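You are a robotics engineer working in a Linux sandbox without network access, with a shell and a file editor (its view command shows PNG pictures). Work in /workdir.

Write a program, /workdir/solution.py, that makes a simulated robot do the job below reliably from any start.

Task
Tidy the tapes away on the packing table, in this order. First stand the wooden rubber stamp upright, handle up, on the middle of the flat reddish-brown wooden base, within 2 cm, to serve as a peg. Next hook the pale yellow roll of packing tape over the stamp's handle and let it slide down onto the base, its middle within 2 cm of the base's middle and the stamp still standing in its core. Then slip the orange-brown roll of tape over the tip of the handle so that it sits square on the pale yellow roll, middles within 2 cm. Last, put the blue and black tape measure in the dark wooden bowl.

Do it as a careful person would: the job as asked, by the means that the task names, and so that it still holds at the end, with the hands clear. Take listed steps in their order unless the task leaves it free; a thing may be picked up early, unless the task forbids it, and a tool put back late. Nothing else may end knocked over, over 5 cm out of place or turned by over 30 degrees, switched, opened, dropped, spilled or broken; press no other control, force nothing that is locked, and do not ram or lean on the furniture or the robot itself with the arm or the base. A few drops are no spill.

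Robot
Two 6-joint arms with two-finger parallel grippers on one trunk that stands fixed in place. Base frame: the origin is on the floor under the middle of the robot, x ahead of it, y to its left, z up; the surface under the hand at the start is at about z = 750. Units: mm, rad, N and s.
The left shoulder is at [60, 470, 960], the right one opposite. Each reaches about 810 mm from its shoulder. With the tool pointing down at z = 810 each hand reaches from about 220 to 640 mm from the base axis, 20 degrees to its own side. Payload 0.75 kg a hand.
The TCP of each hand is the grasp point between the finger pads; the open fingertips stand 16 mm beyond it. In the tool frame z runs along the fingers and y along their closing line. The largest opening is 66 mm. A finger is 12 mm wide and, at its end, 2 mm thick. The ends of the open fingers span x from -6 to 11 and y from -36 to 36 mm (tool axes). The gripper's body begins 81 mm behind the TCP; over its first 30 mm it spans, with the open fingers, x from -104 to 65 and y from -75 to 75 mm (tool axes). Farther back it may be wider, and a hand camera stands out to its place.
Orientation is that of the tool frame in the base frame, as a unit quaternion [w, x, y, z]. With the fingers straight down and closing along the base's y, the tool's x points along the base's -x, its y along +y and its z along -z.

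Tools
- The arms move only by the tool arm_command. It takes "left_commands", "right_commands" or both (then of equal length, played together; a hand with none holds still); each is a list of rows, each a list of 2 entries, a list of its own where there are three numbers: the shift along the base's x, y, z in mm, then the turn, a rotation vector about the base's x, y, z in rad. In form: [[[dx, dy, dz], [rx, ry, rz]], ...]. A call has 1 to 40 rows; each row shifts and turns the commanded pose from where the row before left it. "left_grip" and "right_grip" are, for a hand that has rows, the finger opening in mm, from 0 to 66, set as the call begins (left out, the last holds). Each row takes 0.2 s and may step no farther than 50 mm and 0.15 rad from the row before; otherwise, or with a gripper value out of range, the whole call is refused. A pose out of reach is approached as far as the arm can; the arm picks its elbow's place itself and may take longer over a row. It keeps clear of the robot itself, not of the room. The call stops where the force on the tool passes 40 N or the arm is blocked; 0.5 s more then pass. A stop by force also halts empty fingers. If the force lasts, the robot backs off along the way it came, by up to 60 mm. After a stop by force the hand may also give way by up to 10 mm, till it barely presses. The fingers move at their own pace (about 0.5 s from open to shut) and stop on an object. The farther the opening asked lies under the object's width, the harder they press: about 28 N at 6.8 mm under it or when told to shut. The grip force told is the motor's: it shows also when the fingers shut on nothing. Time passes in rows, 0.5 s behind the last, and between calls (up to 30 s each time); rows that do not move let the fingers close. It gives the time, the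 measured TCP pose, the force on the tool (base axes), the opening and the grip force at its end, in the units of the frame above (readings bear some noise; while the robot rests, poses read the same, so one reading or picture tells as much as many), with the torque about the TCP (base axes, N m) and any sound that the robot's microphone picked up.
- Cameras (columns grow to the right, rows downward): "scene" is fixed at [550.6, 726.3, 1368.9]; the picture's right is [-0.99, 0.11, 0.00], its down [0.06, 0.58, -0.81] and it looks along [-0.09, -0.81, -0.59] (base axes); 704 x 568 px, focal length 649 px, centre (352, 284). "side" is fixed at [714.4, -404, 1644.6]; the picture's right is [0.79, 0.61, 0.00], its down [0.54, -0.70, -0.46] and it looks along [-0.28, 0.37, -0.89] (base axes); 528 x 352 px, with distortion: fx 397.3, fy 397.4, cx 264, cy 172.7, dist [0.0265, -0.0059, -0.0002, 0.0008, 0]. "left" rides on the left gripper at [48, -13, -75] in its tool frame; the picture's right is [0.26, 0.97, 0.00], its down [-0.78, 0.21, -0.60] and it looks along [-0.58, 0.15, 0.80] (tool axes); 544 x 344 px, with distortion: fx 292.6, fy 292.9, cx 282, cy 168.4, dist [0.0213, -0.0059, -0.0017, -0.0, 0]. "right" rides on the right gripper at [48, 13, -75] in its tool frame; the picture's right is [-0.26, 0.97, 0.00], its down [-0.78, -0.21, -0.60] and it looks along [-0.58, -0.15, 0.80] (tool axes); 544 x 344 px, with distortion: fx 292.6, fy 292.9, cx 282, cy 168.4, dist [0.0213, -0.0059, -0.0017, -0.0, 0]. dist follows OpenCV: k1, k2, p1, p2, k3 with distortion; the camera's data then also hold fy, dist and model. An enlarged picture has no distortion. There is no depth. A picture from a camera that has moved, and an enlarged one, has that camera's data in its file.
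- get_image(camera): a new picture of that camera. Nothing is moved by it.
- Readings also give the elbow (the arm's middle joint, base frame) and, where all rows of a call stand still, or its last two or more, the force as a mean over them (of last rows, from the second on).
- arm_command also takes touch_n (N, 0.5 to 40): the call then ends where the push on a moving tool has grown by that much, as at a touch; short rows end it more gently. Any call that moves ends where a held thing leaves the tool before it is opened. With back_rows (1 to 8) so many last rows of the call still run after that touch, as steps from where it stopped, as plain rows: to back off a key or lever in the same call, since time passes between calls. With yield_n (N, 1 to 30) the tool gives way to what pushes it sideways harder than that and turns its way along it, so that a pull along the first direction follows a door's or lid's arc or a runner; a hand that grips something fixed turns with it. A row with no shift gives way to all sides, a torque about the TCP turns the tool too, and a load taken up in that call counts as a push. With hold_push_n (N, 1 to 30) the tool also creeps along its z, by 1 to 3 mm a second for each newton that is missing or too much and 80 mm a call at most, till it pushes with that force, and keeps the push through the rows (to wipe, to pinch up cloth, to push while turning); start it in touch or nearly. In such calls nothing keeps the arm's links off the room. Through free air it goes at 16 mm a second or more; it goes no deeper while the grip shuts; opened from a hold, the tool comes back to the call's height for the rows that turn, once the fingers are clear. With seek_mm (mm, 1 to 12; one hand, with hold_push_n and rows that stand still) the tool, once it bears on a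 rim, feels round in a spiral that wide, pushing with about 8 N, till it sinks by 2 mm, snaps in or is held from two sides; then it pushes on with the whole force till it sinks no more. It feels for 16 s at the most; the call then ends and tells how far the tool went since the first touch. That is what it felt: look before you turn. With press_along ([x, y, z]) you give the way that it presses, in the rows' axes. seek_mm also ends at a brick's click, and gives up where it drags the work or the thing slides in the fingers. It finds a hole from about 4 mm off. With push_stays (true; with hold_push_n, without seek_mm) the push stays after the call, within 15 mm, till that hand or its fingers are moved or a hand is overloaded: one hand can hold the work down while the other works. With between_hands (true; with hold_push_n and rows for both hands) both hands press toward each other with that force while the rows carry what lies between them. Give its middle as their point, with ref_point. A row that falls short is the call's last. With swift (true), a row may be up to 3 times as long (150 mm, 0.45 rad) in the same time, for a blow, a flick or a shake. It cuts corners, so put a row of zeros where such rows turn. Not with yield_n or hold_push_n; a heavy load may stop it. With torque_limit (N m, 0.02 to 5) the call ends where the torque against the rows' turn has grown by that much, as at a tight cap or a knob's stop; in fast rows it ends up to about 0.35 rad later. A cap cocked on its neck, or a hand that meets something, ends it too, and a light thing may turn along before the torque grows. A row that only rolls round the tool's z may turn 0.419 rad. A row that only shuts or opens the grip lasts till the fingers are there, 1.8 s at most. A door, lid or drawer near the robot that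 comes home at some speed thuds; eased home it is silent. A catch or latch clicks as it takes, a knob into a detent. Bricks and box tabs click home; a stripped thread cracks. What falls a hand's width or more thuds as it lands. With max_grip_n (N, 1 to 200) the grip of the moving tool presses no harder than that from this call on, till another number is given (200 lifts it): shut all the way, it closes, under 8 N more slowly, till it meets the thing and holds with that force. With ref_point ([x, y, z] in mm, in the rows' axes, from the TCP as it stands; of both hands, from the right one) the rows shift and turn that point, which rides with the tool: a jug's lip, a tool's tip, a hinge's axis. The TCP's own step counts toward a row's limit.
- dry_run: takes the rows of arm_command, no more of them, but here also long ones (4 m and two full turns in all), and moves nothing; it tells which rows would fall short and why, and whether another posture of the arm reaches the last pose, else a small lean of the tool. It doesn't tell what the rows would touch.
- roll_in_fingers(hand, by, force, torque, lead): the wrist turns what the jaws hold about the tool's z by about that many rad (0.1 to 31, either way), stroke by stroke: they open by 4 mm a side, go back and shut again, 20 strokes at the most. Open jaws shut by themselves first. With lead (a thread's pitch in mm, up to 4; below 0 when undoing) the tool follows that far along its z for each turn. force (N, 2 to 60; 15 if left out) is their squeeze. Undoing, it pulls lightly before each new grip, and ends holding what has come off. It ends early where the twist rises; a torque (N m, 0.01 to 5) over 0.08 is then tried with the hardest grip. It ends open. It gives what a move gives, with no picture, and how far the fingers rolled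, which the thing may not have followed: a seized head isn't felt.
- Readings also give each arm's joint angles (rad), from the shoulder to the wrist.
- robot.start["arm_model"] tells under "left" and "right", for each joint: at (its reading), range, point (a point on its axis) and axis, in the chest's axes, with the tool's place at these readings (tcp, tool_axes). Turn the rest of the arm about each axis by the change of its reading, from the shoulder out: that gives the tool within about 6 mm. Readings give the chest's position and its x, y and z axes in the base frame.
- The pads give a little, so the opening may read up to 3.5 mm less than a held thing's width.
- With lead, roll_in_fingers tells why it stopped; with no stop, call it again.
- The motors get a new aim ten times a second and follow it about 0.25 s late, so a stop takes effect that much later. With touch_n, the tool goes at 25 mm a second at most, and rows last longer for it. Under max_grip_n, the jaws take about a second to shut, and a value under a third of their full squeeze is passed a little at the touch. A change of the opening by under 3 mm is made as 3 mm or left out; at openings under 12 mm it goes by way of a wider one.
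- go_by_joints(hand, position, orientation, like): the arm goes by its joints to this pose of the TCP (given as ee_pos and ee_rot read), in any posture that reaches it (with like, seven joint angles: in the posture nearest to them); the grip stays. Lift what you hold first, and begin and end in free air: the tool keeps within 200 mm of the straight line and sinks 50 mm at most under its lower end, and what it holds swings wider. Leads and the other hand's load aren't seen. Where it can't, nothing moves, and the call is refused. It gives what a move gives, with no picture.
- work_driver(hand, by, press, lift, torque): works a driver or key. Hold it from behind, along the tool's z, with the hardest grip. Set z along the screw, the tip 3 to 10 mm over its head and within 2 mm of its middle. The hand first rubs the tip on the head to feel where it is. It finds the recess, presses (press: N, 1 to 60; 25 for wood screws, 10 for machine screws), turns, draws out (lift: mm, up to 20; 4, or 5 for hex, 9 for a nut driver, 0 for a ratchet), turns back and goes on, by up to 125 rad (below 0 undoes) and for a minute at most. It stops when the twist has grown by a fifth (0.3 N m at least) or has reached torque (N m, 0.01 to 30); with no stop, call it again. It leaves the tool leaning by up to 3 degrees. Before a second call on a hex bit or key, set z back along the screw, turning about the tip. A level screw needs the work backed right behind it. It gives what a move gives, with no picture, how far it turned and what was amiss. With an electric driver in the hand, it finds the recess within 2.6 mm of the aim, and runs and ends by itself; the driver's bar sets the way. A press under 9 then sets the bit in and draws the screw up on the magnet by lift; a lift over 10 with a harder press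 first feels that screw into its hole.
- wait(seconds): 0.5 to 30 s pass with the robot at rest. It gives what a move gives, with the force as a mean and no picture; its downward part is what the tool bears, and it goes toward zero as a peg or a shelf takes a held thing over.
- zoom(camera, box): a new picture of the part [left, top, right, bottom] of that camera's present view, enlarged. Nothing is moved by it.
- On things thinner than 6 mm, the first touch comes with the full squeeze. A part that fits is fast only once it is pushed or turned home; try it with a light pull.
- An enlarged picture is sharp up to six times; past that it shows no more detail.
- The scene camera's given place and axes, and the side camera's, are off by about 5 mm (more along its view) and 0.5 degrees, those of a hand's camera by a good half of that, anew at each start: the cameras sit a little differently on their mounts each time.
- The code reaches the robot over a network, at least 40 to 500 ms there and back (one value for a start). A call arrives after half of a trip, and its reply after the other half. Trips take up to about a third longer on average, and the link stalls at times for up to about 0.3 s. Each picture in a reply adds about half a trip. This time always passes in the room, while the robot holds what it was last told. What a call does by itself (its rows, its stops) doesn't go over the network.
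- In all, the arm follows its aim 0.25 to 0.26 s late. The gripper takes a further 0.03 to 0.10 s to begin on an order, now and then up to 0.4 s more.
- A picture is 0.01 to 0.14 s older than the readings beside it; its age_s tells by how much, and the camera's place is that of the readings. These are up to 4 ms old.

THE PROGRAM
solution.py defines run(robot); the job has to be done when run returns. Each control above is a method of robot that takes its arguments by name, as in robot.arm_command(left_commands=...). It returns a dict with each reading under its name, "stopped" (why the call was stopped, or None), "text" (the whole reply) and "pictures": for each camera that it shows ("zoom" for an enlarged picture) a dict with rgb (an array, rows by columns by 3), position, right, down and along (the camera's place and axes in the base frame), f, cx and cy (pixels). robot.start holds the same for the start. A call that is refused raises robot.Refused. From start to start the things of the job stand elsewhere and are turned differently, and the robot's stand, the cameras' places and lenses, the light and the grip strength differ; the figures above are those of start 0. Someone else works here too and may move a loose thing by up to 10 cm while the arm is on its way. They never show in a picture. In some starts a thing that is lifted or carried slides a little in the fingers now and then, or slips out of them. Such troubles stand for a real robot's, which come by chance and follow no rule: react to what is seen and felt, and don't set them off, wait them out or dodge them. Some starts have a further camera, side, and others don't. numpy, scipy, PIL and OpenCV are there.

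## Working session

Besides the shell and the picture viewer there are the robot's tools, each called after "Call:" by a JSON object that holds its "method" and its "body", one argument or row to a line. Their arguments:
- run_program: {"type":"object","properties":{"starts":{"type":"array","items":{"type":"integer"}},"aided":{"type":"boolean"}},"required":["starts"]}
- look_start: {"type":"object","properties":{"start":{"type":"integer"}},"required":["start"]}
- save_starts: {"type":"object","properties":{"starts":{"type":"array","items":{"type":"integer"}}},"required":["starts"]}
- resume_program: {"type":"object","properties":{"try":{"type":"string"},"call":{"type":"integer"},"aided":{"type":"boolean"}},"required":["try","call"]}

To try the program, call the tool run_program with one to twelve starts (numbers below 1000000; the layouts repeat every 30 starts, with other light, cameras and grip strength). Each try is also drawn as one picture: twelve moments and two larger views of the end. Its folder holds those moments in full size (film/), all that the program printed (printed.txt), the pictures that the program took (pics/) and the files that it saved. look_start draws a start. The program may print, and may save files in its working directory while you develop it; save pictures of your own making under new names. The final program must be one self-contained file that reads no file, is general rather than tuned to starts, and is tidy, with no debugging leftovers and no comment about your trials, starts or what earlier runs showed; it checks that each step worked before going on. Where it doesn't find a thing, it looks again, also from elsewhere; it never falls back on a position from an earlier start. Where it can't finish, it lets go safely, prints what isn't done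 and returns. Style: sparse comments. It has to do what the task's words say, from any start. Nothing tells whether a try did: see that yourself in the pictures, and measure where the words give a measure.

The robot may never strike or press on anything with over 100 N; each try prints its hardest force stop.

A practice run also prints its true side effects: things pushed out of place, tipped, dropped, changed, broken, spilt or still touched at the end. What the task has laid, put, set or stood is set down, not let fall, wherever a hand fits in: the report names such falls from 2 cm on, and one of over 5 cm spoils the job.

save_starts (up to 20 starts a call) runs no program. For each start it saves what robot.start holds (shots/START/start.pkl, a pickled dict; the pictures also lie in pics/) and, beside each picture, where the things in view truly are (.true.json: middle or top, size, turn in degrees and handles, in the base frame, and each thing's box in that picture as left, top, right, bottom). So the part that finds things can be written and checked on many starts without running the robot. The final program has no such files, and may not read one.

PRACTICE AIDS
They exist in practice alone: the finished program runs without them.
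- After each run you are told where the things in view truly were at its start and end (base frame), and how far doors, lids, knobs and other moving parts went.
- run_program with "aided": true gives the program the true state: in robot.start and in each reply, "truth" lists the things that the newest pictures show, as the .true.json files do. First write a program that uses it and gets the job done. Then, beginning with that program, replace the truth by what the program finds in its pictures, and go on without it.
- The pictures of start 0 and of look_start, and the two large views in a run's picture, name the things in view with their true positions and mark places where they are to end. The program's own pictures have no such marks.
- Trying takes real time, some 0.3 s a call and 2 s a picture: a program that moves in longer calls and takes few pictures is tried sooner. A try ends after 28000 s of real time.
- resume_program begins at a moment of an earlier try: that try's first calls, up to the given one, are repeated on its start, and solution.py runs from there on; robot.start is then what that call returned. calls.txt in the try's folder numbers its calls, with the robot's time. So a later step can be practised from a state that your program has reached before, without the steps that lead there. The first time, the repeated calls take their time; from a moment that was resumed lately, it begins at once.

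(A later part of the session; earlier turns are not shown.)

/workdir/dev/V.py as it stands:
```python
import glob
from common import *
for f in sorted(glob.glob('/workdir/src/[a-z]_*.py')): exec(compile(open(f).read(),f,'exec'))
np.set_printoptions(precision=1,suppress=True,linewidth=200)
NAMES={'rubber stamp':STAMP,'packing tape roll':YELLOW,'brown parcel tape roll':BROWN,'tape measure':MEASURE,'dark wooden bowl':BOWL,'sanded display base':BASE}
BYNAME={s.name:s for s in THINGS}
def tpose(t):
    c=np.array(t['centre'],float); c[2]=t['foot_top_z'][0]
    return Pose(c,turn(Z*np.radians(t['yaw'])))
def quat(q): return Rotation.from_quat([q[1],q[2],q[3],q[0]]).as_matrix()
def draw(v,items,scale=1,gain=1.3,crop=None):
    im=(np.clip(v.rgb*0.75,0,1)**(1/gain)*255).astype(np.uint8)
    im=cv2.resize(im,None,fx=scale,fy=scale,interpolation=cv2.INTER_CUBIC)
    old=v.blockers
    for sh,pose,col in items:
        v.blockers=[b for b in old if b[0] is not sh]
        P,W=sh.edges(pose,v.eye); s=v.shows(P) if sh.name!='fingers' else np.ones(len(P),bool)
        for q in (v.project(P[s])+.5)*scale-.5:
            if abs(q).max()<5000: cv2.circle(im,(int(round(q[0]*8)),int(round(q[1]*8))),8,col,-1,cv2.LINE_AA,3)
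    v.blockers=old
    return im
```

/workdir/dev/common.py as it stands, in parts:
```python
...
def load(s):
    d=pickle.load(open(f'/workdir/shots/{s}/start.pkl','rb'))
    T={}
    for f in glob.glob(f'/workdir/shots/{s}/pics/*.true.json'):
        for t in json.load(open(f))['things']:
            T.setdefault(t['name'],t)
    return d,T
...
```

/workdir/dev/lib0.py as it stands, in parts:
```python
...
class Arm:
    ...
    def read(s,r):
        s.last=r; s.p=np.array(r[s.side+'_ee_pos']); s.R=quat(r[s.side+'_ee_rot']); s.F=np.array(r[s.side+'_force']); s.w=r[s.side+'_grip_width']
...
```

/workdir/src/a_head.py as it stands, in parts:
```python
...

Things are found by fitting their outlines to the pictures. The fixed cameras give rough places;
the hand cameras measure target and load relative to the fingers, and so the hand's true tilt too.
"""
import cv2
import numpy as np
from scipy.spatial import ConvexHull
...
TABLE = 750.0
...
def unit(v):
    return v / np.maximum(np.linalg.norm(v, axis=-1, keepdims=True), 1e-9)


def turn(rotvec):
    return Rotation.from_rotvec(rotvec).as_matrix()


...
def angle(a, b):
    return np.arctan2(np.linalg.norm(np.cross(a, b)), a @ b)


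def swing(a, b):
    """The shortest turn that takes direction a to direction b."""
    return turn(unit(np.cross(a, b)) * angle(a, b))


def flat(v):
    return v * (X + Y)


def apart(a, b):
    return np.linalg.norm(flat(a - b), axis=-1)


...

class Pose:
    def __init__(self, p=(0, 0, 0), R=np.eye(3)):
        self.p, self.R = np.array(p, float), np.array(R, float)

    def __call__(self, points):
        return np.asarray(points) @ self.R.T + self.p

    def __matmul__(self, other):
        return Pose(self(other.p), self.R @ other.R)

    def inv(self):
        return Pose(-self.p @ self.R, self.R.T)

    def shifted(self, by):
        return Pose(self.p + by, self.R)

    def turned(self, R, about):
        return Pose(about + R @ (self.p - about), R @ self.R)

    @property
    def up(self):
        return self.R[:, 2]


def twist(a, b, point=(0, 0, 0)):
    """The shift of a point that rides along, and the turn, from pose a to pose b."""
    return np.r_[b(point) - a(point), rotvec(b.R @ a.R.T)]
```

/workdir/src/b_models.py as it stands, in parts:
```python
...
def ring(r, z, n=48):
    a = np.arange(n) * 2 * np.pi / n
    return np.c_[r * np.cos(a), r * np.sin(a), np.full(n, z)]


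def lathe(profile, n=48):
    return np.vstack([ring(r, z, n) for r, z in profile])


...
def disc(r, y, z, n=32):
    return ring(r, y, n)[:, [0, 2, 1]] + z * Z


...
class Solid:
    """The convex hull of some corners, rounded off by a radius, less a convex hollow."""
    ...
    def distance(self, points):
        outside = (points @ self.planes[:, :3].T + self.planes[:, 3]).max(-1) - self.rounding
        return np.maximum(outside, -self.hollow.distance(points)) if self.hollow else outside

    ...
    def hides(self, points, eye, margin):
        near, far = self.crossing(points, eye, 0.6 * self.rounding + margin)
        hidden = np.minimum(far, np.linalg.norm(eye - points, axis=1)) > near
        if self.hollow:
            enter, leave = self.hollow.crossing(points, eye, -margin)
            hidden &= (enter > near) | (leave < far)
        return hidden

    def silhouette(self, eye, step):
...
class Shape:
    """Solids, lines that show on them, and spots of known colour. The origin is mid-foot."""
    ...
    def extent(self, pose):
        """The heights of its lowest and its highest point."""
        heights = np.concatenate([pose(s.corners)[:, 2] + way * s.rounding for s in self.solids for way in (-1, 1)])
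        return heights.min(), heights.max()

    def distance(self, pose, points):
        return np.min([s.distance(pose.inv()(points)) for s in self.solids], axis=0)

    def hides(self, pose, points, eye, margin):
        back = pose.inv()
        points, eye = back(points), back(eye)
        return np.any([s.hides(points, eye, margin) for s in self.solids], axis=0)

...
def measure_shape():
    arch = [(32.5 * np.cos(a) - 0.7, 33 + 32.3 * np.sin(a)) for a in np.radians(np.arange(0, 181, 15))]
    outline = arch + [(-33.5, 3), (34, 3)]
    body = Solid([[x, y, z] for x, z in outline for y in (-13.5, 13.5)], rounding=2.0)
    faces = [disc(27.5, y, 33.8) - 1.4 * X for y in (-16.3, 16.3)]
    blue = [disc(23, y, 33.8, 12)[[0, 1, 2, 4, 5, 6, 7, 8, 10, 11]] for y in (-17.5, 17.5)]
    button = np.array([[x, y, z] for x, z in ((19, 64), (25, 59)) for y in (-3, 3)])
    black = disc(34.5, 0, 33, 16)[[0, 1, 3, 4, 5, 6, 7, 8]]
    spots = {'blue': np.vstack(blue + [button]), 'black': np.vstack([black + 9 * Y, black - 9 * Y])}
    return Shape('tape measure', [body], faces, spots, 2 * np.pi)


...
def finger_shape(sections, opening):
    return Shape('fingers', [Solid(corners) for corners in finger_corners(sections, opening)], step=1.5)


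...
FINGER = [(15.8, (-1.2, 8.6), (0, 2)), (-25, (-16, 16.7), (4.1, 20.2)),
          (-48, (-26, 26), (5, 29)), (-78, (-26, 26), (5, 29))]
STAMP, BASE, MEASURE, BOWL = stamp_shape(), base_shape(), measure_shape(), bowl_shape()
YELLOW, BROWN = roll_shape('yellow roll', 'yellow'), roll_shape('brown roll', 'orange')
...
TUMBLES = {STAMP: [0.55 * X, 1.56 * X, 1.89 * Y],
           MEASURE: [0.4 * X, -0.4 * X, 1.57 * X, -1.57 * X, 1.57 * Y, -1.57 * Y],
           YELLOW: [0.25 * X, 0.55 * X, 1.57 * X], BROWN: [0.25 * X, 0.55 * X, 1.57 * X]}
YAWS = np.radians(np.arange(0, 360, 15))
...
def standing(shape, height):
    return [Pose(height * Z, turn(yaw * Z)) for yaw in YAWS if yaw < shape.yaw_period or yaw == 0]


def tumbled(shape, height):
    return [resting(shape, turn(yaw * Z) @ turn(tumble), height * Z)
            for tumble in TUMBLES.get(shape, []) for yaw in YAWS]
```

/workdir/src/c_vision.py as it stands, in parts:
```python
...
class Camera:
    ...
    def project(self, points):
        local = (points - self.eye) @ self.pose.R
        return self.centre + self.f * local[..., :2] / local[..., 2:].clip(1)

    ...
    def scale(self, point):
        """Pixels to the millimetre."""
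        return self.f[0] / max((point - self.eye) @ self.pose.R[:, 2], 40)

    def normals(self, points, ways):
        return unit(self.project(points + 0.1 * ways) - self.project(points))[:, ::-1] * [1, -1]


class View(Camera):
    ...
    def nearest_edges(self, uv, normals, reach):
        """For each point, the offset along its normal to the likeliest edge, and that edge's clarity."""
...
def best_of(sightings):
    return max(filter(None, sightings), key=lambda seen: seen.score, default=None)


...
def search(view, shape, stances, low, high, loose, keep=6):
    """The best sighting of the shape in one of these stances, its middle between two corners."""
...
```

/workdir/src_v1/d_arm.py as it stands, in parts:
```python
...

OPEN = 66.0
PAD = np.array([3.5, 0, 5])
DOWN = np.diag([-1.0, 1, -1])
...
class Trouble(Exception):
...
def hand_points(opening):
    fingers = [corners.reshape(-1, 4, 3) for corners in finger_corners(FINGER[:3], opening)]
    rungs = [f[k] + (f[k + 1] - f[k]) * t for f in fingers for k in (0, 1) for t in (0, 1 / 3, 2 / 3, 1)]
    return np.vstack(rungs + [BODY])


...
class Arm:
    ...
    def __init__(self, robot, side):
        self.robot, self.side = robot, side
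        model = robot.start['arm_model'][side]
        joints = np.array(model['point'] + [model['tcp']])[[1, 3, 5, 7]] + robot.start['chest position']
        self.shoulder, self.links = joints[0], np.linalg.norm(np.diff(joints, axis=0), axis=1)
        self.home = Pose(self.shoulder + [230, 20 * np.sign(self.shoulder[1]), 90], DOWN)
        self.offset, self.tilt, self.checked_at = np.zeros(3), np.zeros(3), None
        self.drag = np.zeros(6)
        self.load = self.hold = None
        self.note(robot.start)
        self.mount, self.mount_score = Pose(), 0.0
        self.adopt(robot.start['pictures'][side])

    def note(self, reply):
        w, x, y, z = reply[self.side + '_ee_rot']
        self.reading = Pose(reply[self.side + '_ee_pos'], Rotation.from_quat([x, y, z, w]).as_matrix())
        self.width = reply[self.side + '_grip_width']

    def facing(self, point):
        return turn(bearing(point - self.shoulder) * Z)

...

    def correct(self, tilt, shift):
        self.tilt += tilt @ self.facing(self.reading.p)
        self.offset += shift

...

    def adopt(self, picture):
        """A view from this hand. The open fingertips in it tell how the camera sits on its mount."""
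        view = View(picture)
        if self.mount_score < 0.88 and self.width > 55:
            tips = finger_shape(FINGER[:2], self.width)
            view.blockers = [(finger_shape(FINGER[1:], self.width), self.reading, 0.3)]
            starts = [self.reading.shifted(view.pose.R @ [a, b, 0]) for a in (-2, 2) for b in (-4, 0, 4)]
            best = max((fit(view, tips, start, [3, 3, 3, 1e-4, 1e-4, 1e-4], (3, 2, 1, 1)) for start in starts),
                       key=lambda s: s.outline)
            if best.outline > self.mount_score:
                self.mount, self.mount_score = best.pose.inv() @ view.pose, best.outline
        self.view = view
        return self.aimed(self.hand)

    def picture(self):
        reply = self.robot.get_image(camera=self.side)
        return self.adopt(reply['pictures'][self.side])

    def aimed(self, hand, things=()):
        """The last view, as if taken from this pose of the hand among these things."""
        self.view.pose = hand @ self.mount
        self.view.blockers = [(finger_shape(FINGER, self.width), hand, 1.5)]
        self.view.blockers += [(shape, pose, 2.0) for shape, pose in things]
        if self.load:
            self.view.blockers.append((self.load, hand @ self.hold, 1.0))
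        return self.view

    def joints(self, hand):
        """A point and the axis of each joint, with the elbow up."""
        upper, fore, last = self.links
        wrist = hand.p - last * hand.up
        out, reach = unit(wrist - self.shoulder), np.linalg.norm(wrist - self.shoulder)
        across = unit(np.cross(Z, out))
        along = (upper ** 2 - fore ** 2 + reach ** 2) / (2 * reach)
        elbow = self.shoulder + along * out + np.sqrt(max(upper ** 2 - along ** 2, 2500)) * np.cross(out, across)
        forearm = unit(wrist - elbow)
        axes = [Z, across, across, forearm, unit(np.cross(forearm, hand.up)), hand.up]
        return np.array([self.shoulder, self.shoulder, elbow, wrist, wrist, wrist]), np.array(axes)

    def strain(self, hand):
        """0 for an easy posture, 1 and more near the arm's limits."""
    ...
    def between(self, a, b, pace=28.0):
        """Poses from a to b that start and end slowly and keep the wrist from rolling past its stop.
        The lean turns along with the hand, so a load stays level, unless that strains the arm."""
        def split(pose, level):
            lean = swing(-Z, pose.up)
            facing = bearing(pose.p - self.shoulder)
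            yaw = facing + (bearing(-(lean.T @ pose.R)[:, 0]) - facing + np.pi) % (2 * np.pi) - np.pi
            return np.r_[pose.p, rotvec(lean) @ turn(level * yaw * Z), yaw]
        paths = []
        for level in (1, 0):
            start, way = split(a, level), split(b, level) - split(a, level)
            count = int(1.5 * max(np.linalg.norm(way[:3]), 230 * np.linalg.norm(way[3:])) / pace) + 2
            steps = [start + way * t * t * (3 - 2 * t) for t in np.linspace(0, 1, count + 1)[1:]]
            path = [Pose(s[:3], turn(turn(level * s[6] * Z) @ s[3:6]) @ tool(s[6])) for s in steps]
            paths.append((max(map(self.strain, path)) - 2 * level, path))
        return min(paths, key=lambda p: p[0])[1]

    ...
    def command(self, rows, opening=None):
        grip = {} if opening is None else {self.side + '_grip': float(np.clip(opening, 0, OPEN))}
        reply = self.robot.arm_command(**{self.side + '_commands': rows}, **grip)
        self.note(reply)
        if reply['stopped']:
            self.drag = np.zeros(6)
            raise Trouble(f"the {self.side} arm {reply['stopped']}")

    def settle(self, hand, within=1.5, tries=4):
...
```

View /workdir/dev/a.png

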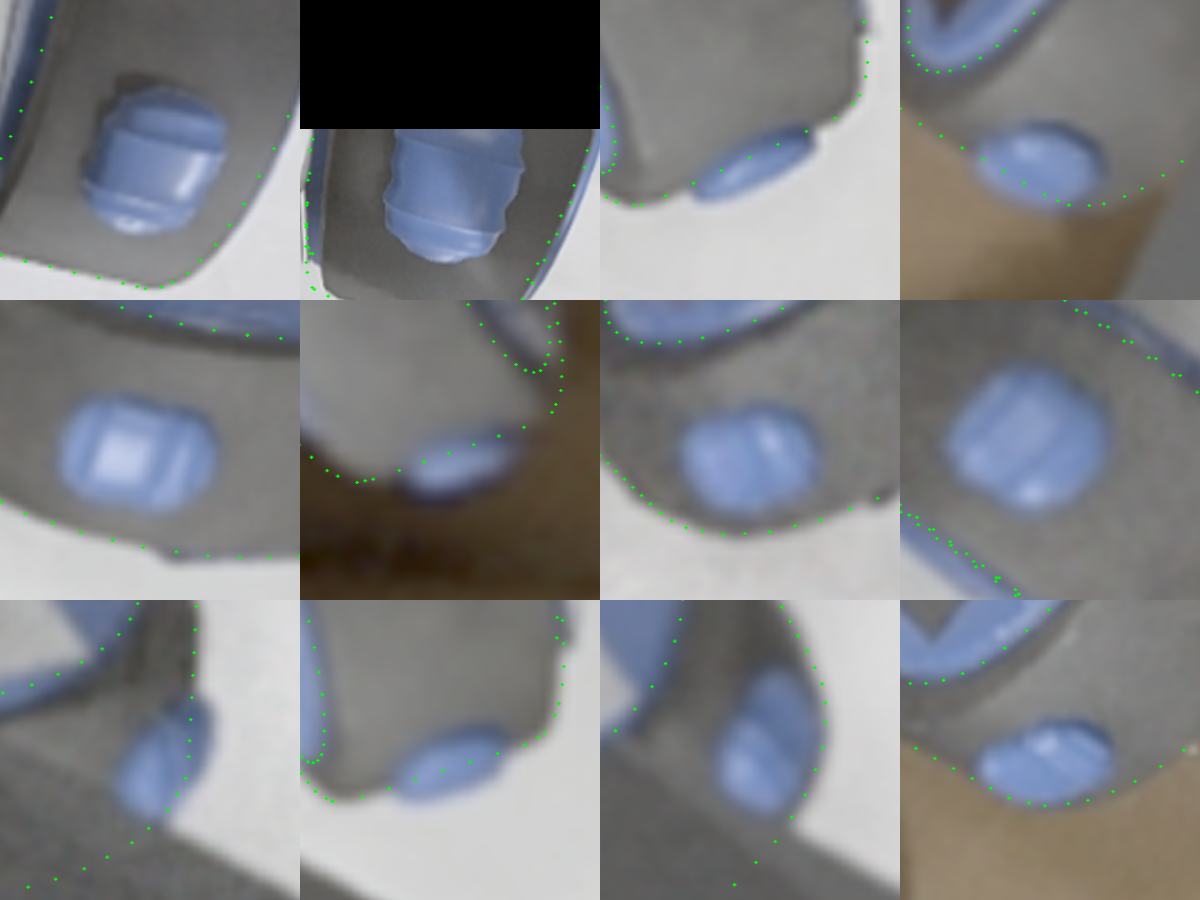

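```bash
cd /workdir/dev; cat >> t14.py <<'E'
from scipy.optimize import minimize
def button(q):
    phi,a,b,r0,r1,k=q
    pts=[]
    for r,f in ((r0,1),(r1,k)):
        o=ring(1,0,16); pts.append(np.c_[r+0*o[:,0],b*f*o[:,1],a*f*o[:,0]])
    return np.vstack(pts)@turn(-np.radians(phi)*Y).T+[-0.7,0,33]
def cost(q):
    c=0; sol=Solid(button(q))
    for v,P,s in S:
        pts,ways=sol.silhouette(P.inv()(v.eye),2.0); keep=~MEASURE.solids[0].hides(pts,P.inv()(v.eye),-1.0)
        pts,ways=P(pts[keep]),ways[keep]@P.R.T
        if len(pts)<8: continue
        k=v.scale(pts.mean(0)); o,cl=v.nearest_edges(v.project(pts),v.normals(pts,ways),2.5*k)
        c+=np.mean(np.minimum(abs(o)/k,2)*cl+(1-cl)*1.0)
    return c
best=None
for phi in (48,54,60):
    r=minimize(cost,[phi,11,8.5,34.5,37.5,.7],method='Nelder-Mead',options=dict(initial_simplex=np.array([phi,11,8.5,34.5,37.5,.7])+np.vstack([np.zeros(6),np.diag([3,1,1,1,1,.1])]),maxfev=250))
    print(r.x.round(2).tolist(),r.fun/len(S))
E
python t14.py
```

```text
2 [0, 0]
23
[50.82, 9.54, 8.23, 35.59, 38.73, 0.82] 0.8850884114905996
[51.55, 11.19, 8.04, 36.36, 38.64, 0.72] 0.9006898225438525
[59.56, 10.74, 5.88, 35.05, 38.65, 1.02] 0.9939732545841223
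```

```bash
cd /workdir; python - <<'E'
p='src/b_models.py'; s=open(p).read()
s=s.replace('''    blue = [disc(23, y, 33.8, 12)[[0, 1, 2, 4, 5, 6, 7, 8, 10, 11]] for y in (-17.5, 17.5)]
    button = np.array([[x, y, z] for x, z in ((19, 64), (25, 59)) for y in (-3, 3)])
    black = disc(34.5, 0, 33, 16)[[0, 1, 3, 4, 5, 6, 7, 8]]
    spots = {'blue': np.vstack(blue + [button]), 'black': np.vstack([black + 9 * Y, black - 9 * Y])}
    return Shape('tape measure', [body], faces, spots, 2 * np.pi)''','''    slant = Pose([-0.7, 0, 33], turn(0.68 * Y))
    button = Solid(slant(lathe([(10.3, 35.5), (8, 38.7)], 16) * [1, 0.8, 1]))
    blue = [disc(23, y, 33.8, 12)[[0, 1, 2, 4, 5, 6, 7, 8, 10, 11]] for y in (-17.5, 17.5)] + [slant(ring(5.5, 39, 6))]
    black = disc(34.5, 0, 33, 16)[[0, 1, 3, 4, 5, 6, 7, 8]]
    spots = {'blue': np.vstack(blue), 'black': np.vstack([black + 9 * Y, black - 9 * Y])}
    return Shape('tape measure', [body, button], faces, spots, 2 * np.pi, step=3.0)''')
open(p,'w').write(s)

p='src/d_arm.py'; s=open(p).read()
s=s.replace('''        self.offset, self.tilt, self.checked_at = np.zeros(3), np.zeros(3), None
''','''        self.offset, self.tilt = np.zeros(3), np.zeros(3)
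        self.doubt = np.diag(np.square([10, 10, 7, 0.06, 0.06, 0.05]))
''')
i=s.index('    def correct('); j=s.index('    def adopt(')
s=s[:i]+'''    def correct(self, by, doubt):
        self.offset += by[:3]
        self.tilt += by[3:] @ self.facing(self.reading.p)
        self.doubt = doubt

'''+s[j:]
i=s.index('    def adopt('); j=s.index('    def joints(')
s=s[:i]+'''    def adopt(self, picture):
        """Keep this view from the hand. The open fingertips in it tell how the camera sits on its mount."""
        self.view = view = View(picture)
        if self.mount_score < 0.88 and self.width > 55:
            tips = finger_shape(FINGER[:2], self.width)
            view.blockers = [(finger_shape(FINGER[1:], self.width), self.reading, 0.3)]
            starts = [self.reading.shifted(view.pose.R @ [a, b, 0]) for a in (-2, 2) for b in (-4, 0, 4)]
            best = max((fit(view, tips, start, [3, 3, 3, 1e-4, 1e-4, 1e-4], (3, 2, 1, 1)) for start in starts),
                       key=lambda seen: seen.outline)
            if best.outline > self.mount_score:
                self.mount, self.mount_score = best.pose.inv() @ view.pose, best.outline

    def aimed(self, hand, things, margin=1.5):
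        """The last view, as if taken from this pose of the hand among these things."""
        self.view.pose = hand @ self.mount
        self.view.blockers = [(shape, pose, 1.5) for shape, pose in things]
        self.view.blockers.append((finger_shape(FINGER, self.width), hand, margin))
        if self.load:
            self.view.blockers.append((self.load, hand @ self.hold, margin))
        return self.view

    def inspect_load(self, things):
        """See how the load lies in the fingers, where it may have slid or swung about the pads."""
        hand = self.hand
        view = self.aimed(hand, things)
        view.blockers.pop()
        pads, held = Pose(hand(PAD), hand.R), hand @ self.hold
        slides = [(0, 0, 0), (0, 5, 0), (0, 11, 0), (0, -5, 0), (5, 0, 0), (-5, 0, 0)]
        slides += [(0, z, swung) for z in (0, 7) for swung in (-0.3, -0.13, 0.13, 0.3)]
        options = []
        for x, z, swung in slides:
            start = held.turned(turn(swung * hand.R[:, 1]), pads.p).shifted(hand.R @ [x, 0, z])
            seen = fit(view, self.load, start, [3, 0.6, 3, 0.03, 0.07, 0.04], (3, 3, 2, 1.3, 1, 0.7), pads)
            change = np.linalg.norm(twist(held, seen.pose, self.load.middle) * [1, 1, 1, 40, 40, 40])
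            options.append((change / 200 - seen.outline * seen.colour ** 0.2, seen))
        seen = cheapest(options)[1]
        if seen.outline > 0.45:
            self.hold = hand.inv() @ seen.pose
        return seen

'''+s[j:]
s=s.replace('''        reply = self.robot.arm_command(**{self.side + '_commands': rows}, **grip)
        self.note(reply)
        if reply['stopped']:
            self.drag = np.zeros(6)
            raise Trouble(f"the {self.side} arm {reply['stopped']}")
''','''        before, reply = self.reading, self.robot.arm_command(**{self.side + '_commands': rows}, **grip)
        self.note(reply)
        way = np.linalg.norm(twist(before, self.reading) * [1, 1, 1, 200, 200, 200])
        self.doubt += way * np.diag([0.05] * 3 + [1.5e-6] * 3)
        if reply['stopped']:
            self.drag = np.zeros(6)
            raise Trouble(f"the {self.side} arm {reply['stopped']}")
        if self.load and self.width < SHUT:
            raise Trouble(f'the {self.load.name} has slipped out of the fingers')
''')
s=s.replace("OPEN = 66.0\n","OPEN, SHUT = 66.0, 5.0\n")
s=s.replace("        return min(paths, key=lambda p: p[0])[1]","        return cheapest(paths)[1]")
open(p,'w').write(s)

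p='src/a_head.py'; s=open(p).read()
s=s.replace('''class Pose:''','''def cheapest(options):
    return min(options, key=lambda option: option[0])


class Pose:''')
open(p,'w').write(s)
E
cat > src/e_plan.py <<'E'

# ---------------------------------------------------------------- choosing grasps and viewpoints

WALL = 43.9
LEANS = np.radians([0, 10, 20, 27, 34, 40, 46])
IMPOSSIBLE = 18.0

# `hand` is in the thing's frame, `opening` is the one to come in with, `width` is what the fingers close on.
Grasp = namedtuple('Grasp', 'cost hand opening width')


def upright(pose, within=0.2):
    return angle(pose.up, Z) < within


def grasps(shape, pose, camera_side):
    def at(point, R, opening, width, cost=0.0):
        return Grasp(cost + angle(pose.R @ R[:, 2], -Z) ** 2, Pose(point - R @ PAD, R), opening, width)

    for lean in LEANS if upright(pose) else np.r_[LEANS, np.radians([53, 60, 68])]:
        if shape is STAMP:
            yield from (at(61 * Z, tool(yaw, lean), 58, 30) for yaw in YAWS)
        elif shape is MEASURE:
            yield from (at(42 * Z, tool(yaw, way * lean), 64, 33) for yaw in (0, np.pi) for way in (1, -1))
        else:
            rim = (38 if shape is YELLOW else 35) * Z
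            for R in (tool(yaw, lean) for yaw in YAWS):
                yield at(rim - WALL * camera_side * R[:, 1], R, 35, 12)
                yield at(rim + WALL * camera_side * R[:, 1], R, 35, 12, 1.5)


def crowding(points, things, room=18.0):
    gaps = [shape.distance(pose, points).min() for shape, pose in things
            if np.linalg.norm(points - pose(shape.middle), axis=1).min() < 80 + room]
    gaps.append(points[:, 2].min() - TABLE + 4)
    return sum(4 * max(1 - gap / room, 0) ** 2 + IMPOSSIBLE * (gap < 2) for gap in gaps)


def awkwardness(arm, hand, opening, things, limit=50):
    cost = arm.strain(hand)
    if cost > limit:
        return cost
    points = hand(hand_points(opening))
    for shape, pose in things:
        if shape is BOWL and apart(hand.p, pose.p) < 80:
            # The room beyond the bowl is not known to be free.
            cost += max(np.max((points - pose.p) @ unit(flat(pose.p - arm.shoulder))) - 65, 0) ** 2 / 225
    return cost + max(arm.strain(hand.shifted(70 * Z)) - arm.strain(hand), 0) + crowding(points, things)


def best_seat(arm, hold, seats, things, limit=np.inf):
    """Of these (cost, pose) for the load, the one that the arm sets it down in most easily."""
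    best = limit, None
    for cost, seat in seats:
        if cost < best[0]:
            cost += awkwardness(arm, seat @ hold.inv(), arm_opening(hold), things, best[0] - cost)
            best = cheapest([best, (cost, seat)])
    return best


def best_grasp(arms, shape, pose, seats, things):
    """The cost, the arm and the grasp for taking the thing to one of the seats."""
    options = [(grasp.cost + awkwardness(arm, pose @ grasp.hand, grasp.opening, things, IMPOSSIBLE), arm, grasp)
               for arm in arms for grasp in grasps(shape, pose, np.sign(arm.mount.p[1])) if grasp.cost < 3.5]
    best = IMPOSSIBLE, None, None
    for cost, arm, grasp in sorted(options, key=lambda option: option[0]):
        if cost < best[0]:
            more, seat = best_seat(arm, grasp.hand.inv(), grasp.width, seats, things, best[0] - cost)
            if seat:
                best = cost + more, arm, grasp
    return best


def headroom(arm, path, things, margin, gap):
    """How high the hand has to be along the path to clear all that stands within the margin."""
    local = hand_points(arm.width)
    if arm.load:
        local = np.vstack([local, arm.hold(arm.load.corners)])
    points = np.vstack([hand(local) - hand.p[2] * Z for hand in path])
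    height = TABLE + 20 - points[:, 2].min()
    for shape, pose in things:
        middle = pose(shape.middle)
        near = apart(points, middle) < apart(pose(shape.corners), middle).max() + margin
        if near.any():
            height = max(height, shape.extent(pose)[1] - points[near, 2].min())
    return height + gap


def viewpoint(arm, hand, shapes, scene, above):
    """A pose near the given one, and turned like it, from which the hand's camera sees these things well."""
    back, aside = unit(flat(hand.R[:, 0])), unit(flat(hand.R[:, 1]))
    options = []
    for a in range(-20, 101, 20):
        for b in range(-100, 101, 20) if arm.load else range(-40, 41, 20):
            there = hand.shifted(a * back + b * aside)
            there.p[2] = max(hand.p[2] + above, headroom(arm, [there], scene.others(), 60, 28))
            shares = [arm.aimed(there, scene.others(s), 5).share(s, scene[s], border=25) for s in shapes]
            options.append((0.05 * arm.strain(there) - sum(shares) + np.linalg.norm(there.p - hand.p) / 600, there))
    return cheapest(options)[1]
E
python - <<'E'
p='/workdir/src/e_plan.py'; s=open(p).read()
s=s.replace("def best_seat(arm, hold, seats, things, limit=np.inf):","def best_seat(arm, hold, width, seats, things, limit=IMPOSSIBLE):").replace("arm_opening(hold)","width + 9")
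open(p,'w').write(s)
p='/workdir/src/a_head.py'; s=open(p).read()
s=s.replace('import cv2\n','from collections import namedtuple\n\nimport cv2\n')
open(p,'w').write(s)
E
git -C /workdir status 2>/dev/null | head -1; rm src/f_job.py
cat > src/f_scene.py <<'E'

# ---------------------------------------------------------------- keeping track of the things

# What each thing is to rest on, and how far above that one's foot.
SEATS = {STAMP: (BASE, 20), YELLOW: (BASE, 20), BROWN: (YELLOW, 48), MEASURE: (BOWL, 13)}
REGION = [200, -620], [780, 620]
LIKELY, SURE = 0.45, 0.62


def stood(shape, pose, height, eye):
    """The fitted pose made upright and moved along the sight line till its foot is at this height."""
    middle = pose(shape.middle)
    ray = middle - eye
    pose = pose.turned(swing(pose.up, Z), middle)
    return pose.shifted(ray * (height - pose.p[2]) / ray[2])


class Scene(dict):
    """The poses of the things whose place is known. `slack` tells how far off each may be;
    those that are not `askew` stand upright at a known height and so serve as a spirit level."""

    def __init__(self, robot):
        super().__init__()
        self.robot, self.slack, self.askew = robot, {}, set()

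    def put(self, shape, pose, slack, askew=False):
        self[shape], self.slack[shape] = pose, slack
        self.askew = self.askew | {shape} if askew else self.askew - {shape}

    def others(self, but=None):
        return [(shape, pose) for shape, pose in self.items() if shape is not but]

    def hunt(self, view, shape, depth, tilt):
        """Search the whole view for the thing, standing or else fallen, and note where it is."""
        support, height = SEATS.get(shape, (None, 0))
        places = [(TABLE, *REGION)]
        if support in self:
            seat = self[support].p
            places.append((seat[2] + height, seat - 40, seat + 40))
        options = []
        for height, low, high in places:
            seen = search(view, shape, standing(shape, height), low, high, [50, 50, depth, tilt, tilt, 0.3])
            if seen and upright(seen.pose, 0.05 + 2 * tilt) and abs(seen.pose.p[2] - height) < 3 * depth:
                pose = stood(shape, seen.pose, height, view.eye)
                options.append((-seen.score - 0.05 * (height > TABLE), pose, False))
        if shape in TUMBLES and min([score for score, _, _ in options], default=0) > -SURE:
            for height in TABLE, TABLE + 20:
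                stances = standing(shape, height) + tumbled(shape, height)
                seen = search(view, shape, stances, *REGION, [50, 50, 4 + depth, 0.15, 0.15, 0.3], keep=16)
                if seen:
                    options.append((0.08 - seen.score, seen.pose, True))
        score, pose, askew = cheapest(options + [(0, None, None)])
        if -score > LIKELY:
            self.put(shape, pose, 12 if askew else 6, askew)
        return -score > LIKELY

    def survey(self, shapes, pictures=None):
        """Look for these things with the fixed cameras; tell which of them were not seen."""
        missing = list(shapes)
        for name in [name for name in ('scene', 'side') if name in self.robot.start['pictures']]:
            if missing:
                view = View((pictures or self.robot.get_image(camera=name)['pictures'])[name])
                for shape in list(missing):
                    view.blockers = [(other, pose, 1.0) for other, pose in self.others(shape)]
                    if self.hunt(view, shape, 1, 0.005):
                        missing.remove(shape)
        return missing

    def look(self, arm, *wanted):
        """Take a picture with the hand and correct by it the hand's pose, its load's and the things' near by."""
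        arm.adopt(self.robot.get_image(camera=arm.side)['pictures'][arm.side])
        if arm.load:
            arm.inspect_load(self.others())
        found = {shape: self.recognise(arm, shape, True) for shape, pose in self.items()
                 if shape in wanted or apart(pose.p, arm.hand.p) < 220 and self.share(arm, shape) > 0.3}
        found = {shape: seen for shape, seen in found.items() if seen.score > (LIKELY if shape in wanted else SURE)}
        self.reconcile(arm, found)
        for shape in wanted:
            if shape not in found or found[shape].score < SURE:
                plain = shape in self and shape not in found and self.share(arm, shape) > 0.4
                depth, tilt = np.sqrt(np.diag(arm.doubt)[2:4])
                if self.hunt(arm.aimed(arm.hand, self.others(shape)), shape, 1 + 2 * depth, 2 * tilt):
                    found[shape] = None
                elif plain:
                    del self[shape]
        found = {shape: self.recognise(arm, shape, False) for shape in found}
        self.reconcile(arm, found)
        return found

    def share(self, arm, shape):
        return arm.aimed(arm.hand, self.others(shape)).share(shape, self[shape])

    def doubt(self, shape, slack, askew):
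        if askew:
            return np.diag(np.square([slack + 2] * 3 + [0.1 + slack / 100] * 3))
        yaw = 0.03 if shape is BASE and slack < 20 else 0.3
        return np.diag(np.square([slack, slack, 1, shape.tilt_doubt, shape.tilt_doubt, yaw]))

    def lever(self, arm, shape):
        """How a shift and a turn of the hand carry over to the thing as it is seen."""
        lever = np.eye(6)
        lever[:3, 3:] = np.cross(self[shape](shape.middle) - arm.hand.p, np.eye(3))
        return lever

    def recognise(self, arm, shape, roughly):
        view, pose, lever = arm.aimed(arm.hand, self.others(shape)), self[shape], self.lever(arm, shape)
        spread = np.sqrt(np.diag(lever @ arm.doubt @ lever.T + self.doubt(shape, self.slack[shape], shape in self.askew)))
        loose = np.r_[30, 30, 2 * spread[2:5], 0.2]
        if not roughly:
            return fit(view, shape, pose, loose, (3, 2, 1.3, 1, 1))
        middle, span = pose(shape.middle), 10 + 3 * spread[:2].max()
        return best_of([fit(view, shape, pose, loose),
                        search(view, shape, [pose], middle - span, middle + span, loose, keep=4)])

    def reconcile(self, arm, found):
        """Share out what the sightings differ by between the hand's pose and the things' own."""
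        knowledge, pull, terms = np.linalg.inv(arm.doubt), np.zeros(6), {}
        for shape, seen in found.items():
            differs, lever = twist(self[shape], seen.pose, shape.middle), self.lever(arm, shape)
            noise = seen.doubt + np.diag(np.square([0.7] * 3 + [0.006] * 3))
            askew = shape in self.askew
            for slack, askew in (self.slack[shape], askew), (100, askew), (100, True):
                own = self.doubt(shape, slack, askew)
                if differs @ np.linalg.solve(own + noise + lever @ arm.doubt @ lever.T, differs) < 25:
                    break
            weight = np.linalg.inv(own + noise)
            knowledge, pull = knowledge + lever.T @ weight @ lever, pull + lever.T @ weight @ differs
            terms[shape] = differs, lever, own @ weight, askew
        error = np.linalg.solve(knowledge, pull)
        arm.correct(-error, np.linalg.inv(knowledge))
        for shape, (differs, lever, gain, askew) in terms.items():
            change = gain @ (differs - lever @ error) * (1 if askew else [1, 1, 0, 0, 0, 1])
            pose = self[shape].turned(turn(change[3:]), self[shape](shape.middle)).shifted(change[:3])
            self.put(shape, pose, 1.5, askew)
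E
```

```text
(no output)
```

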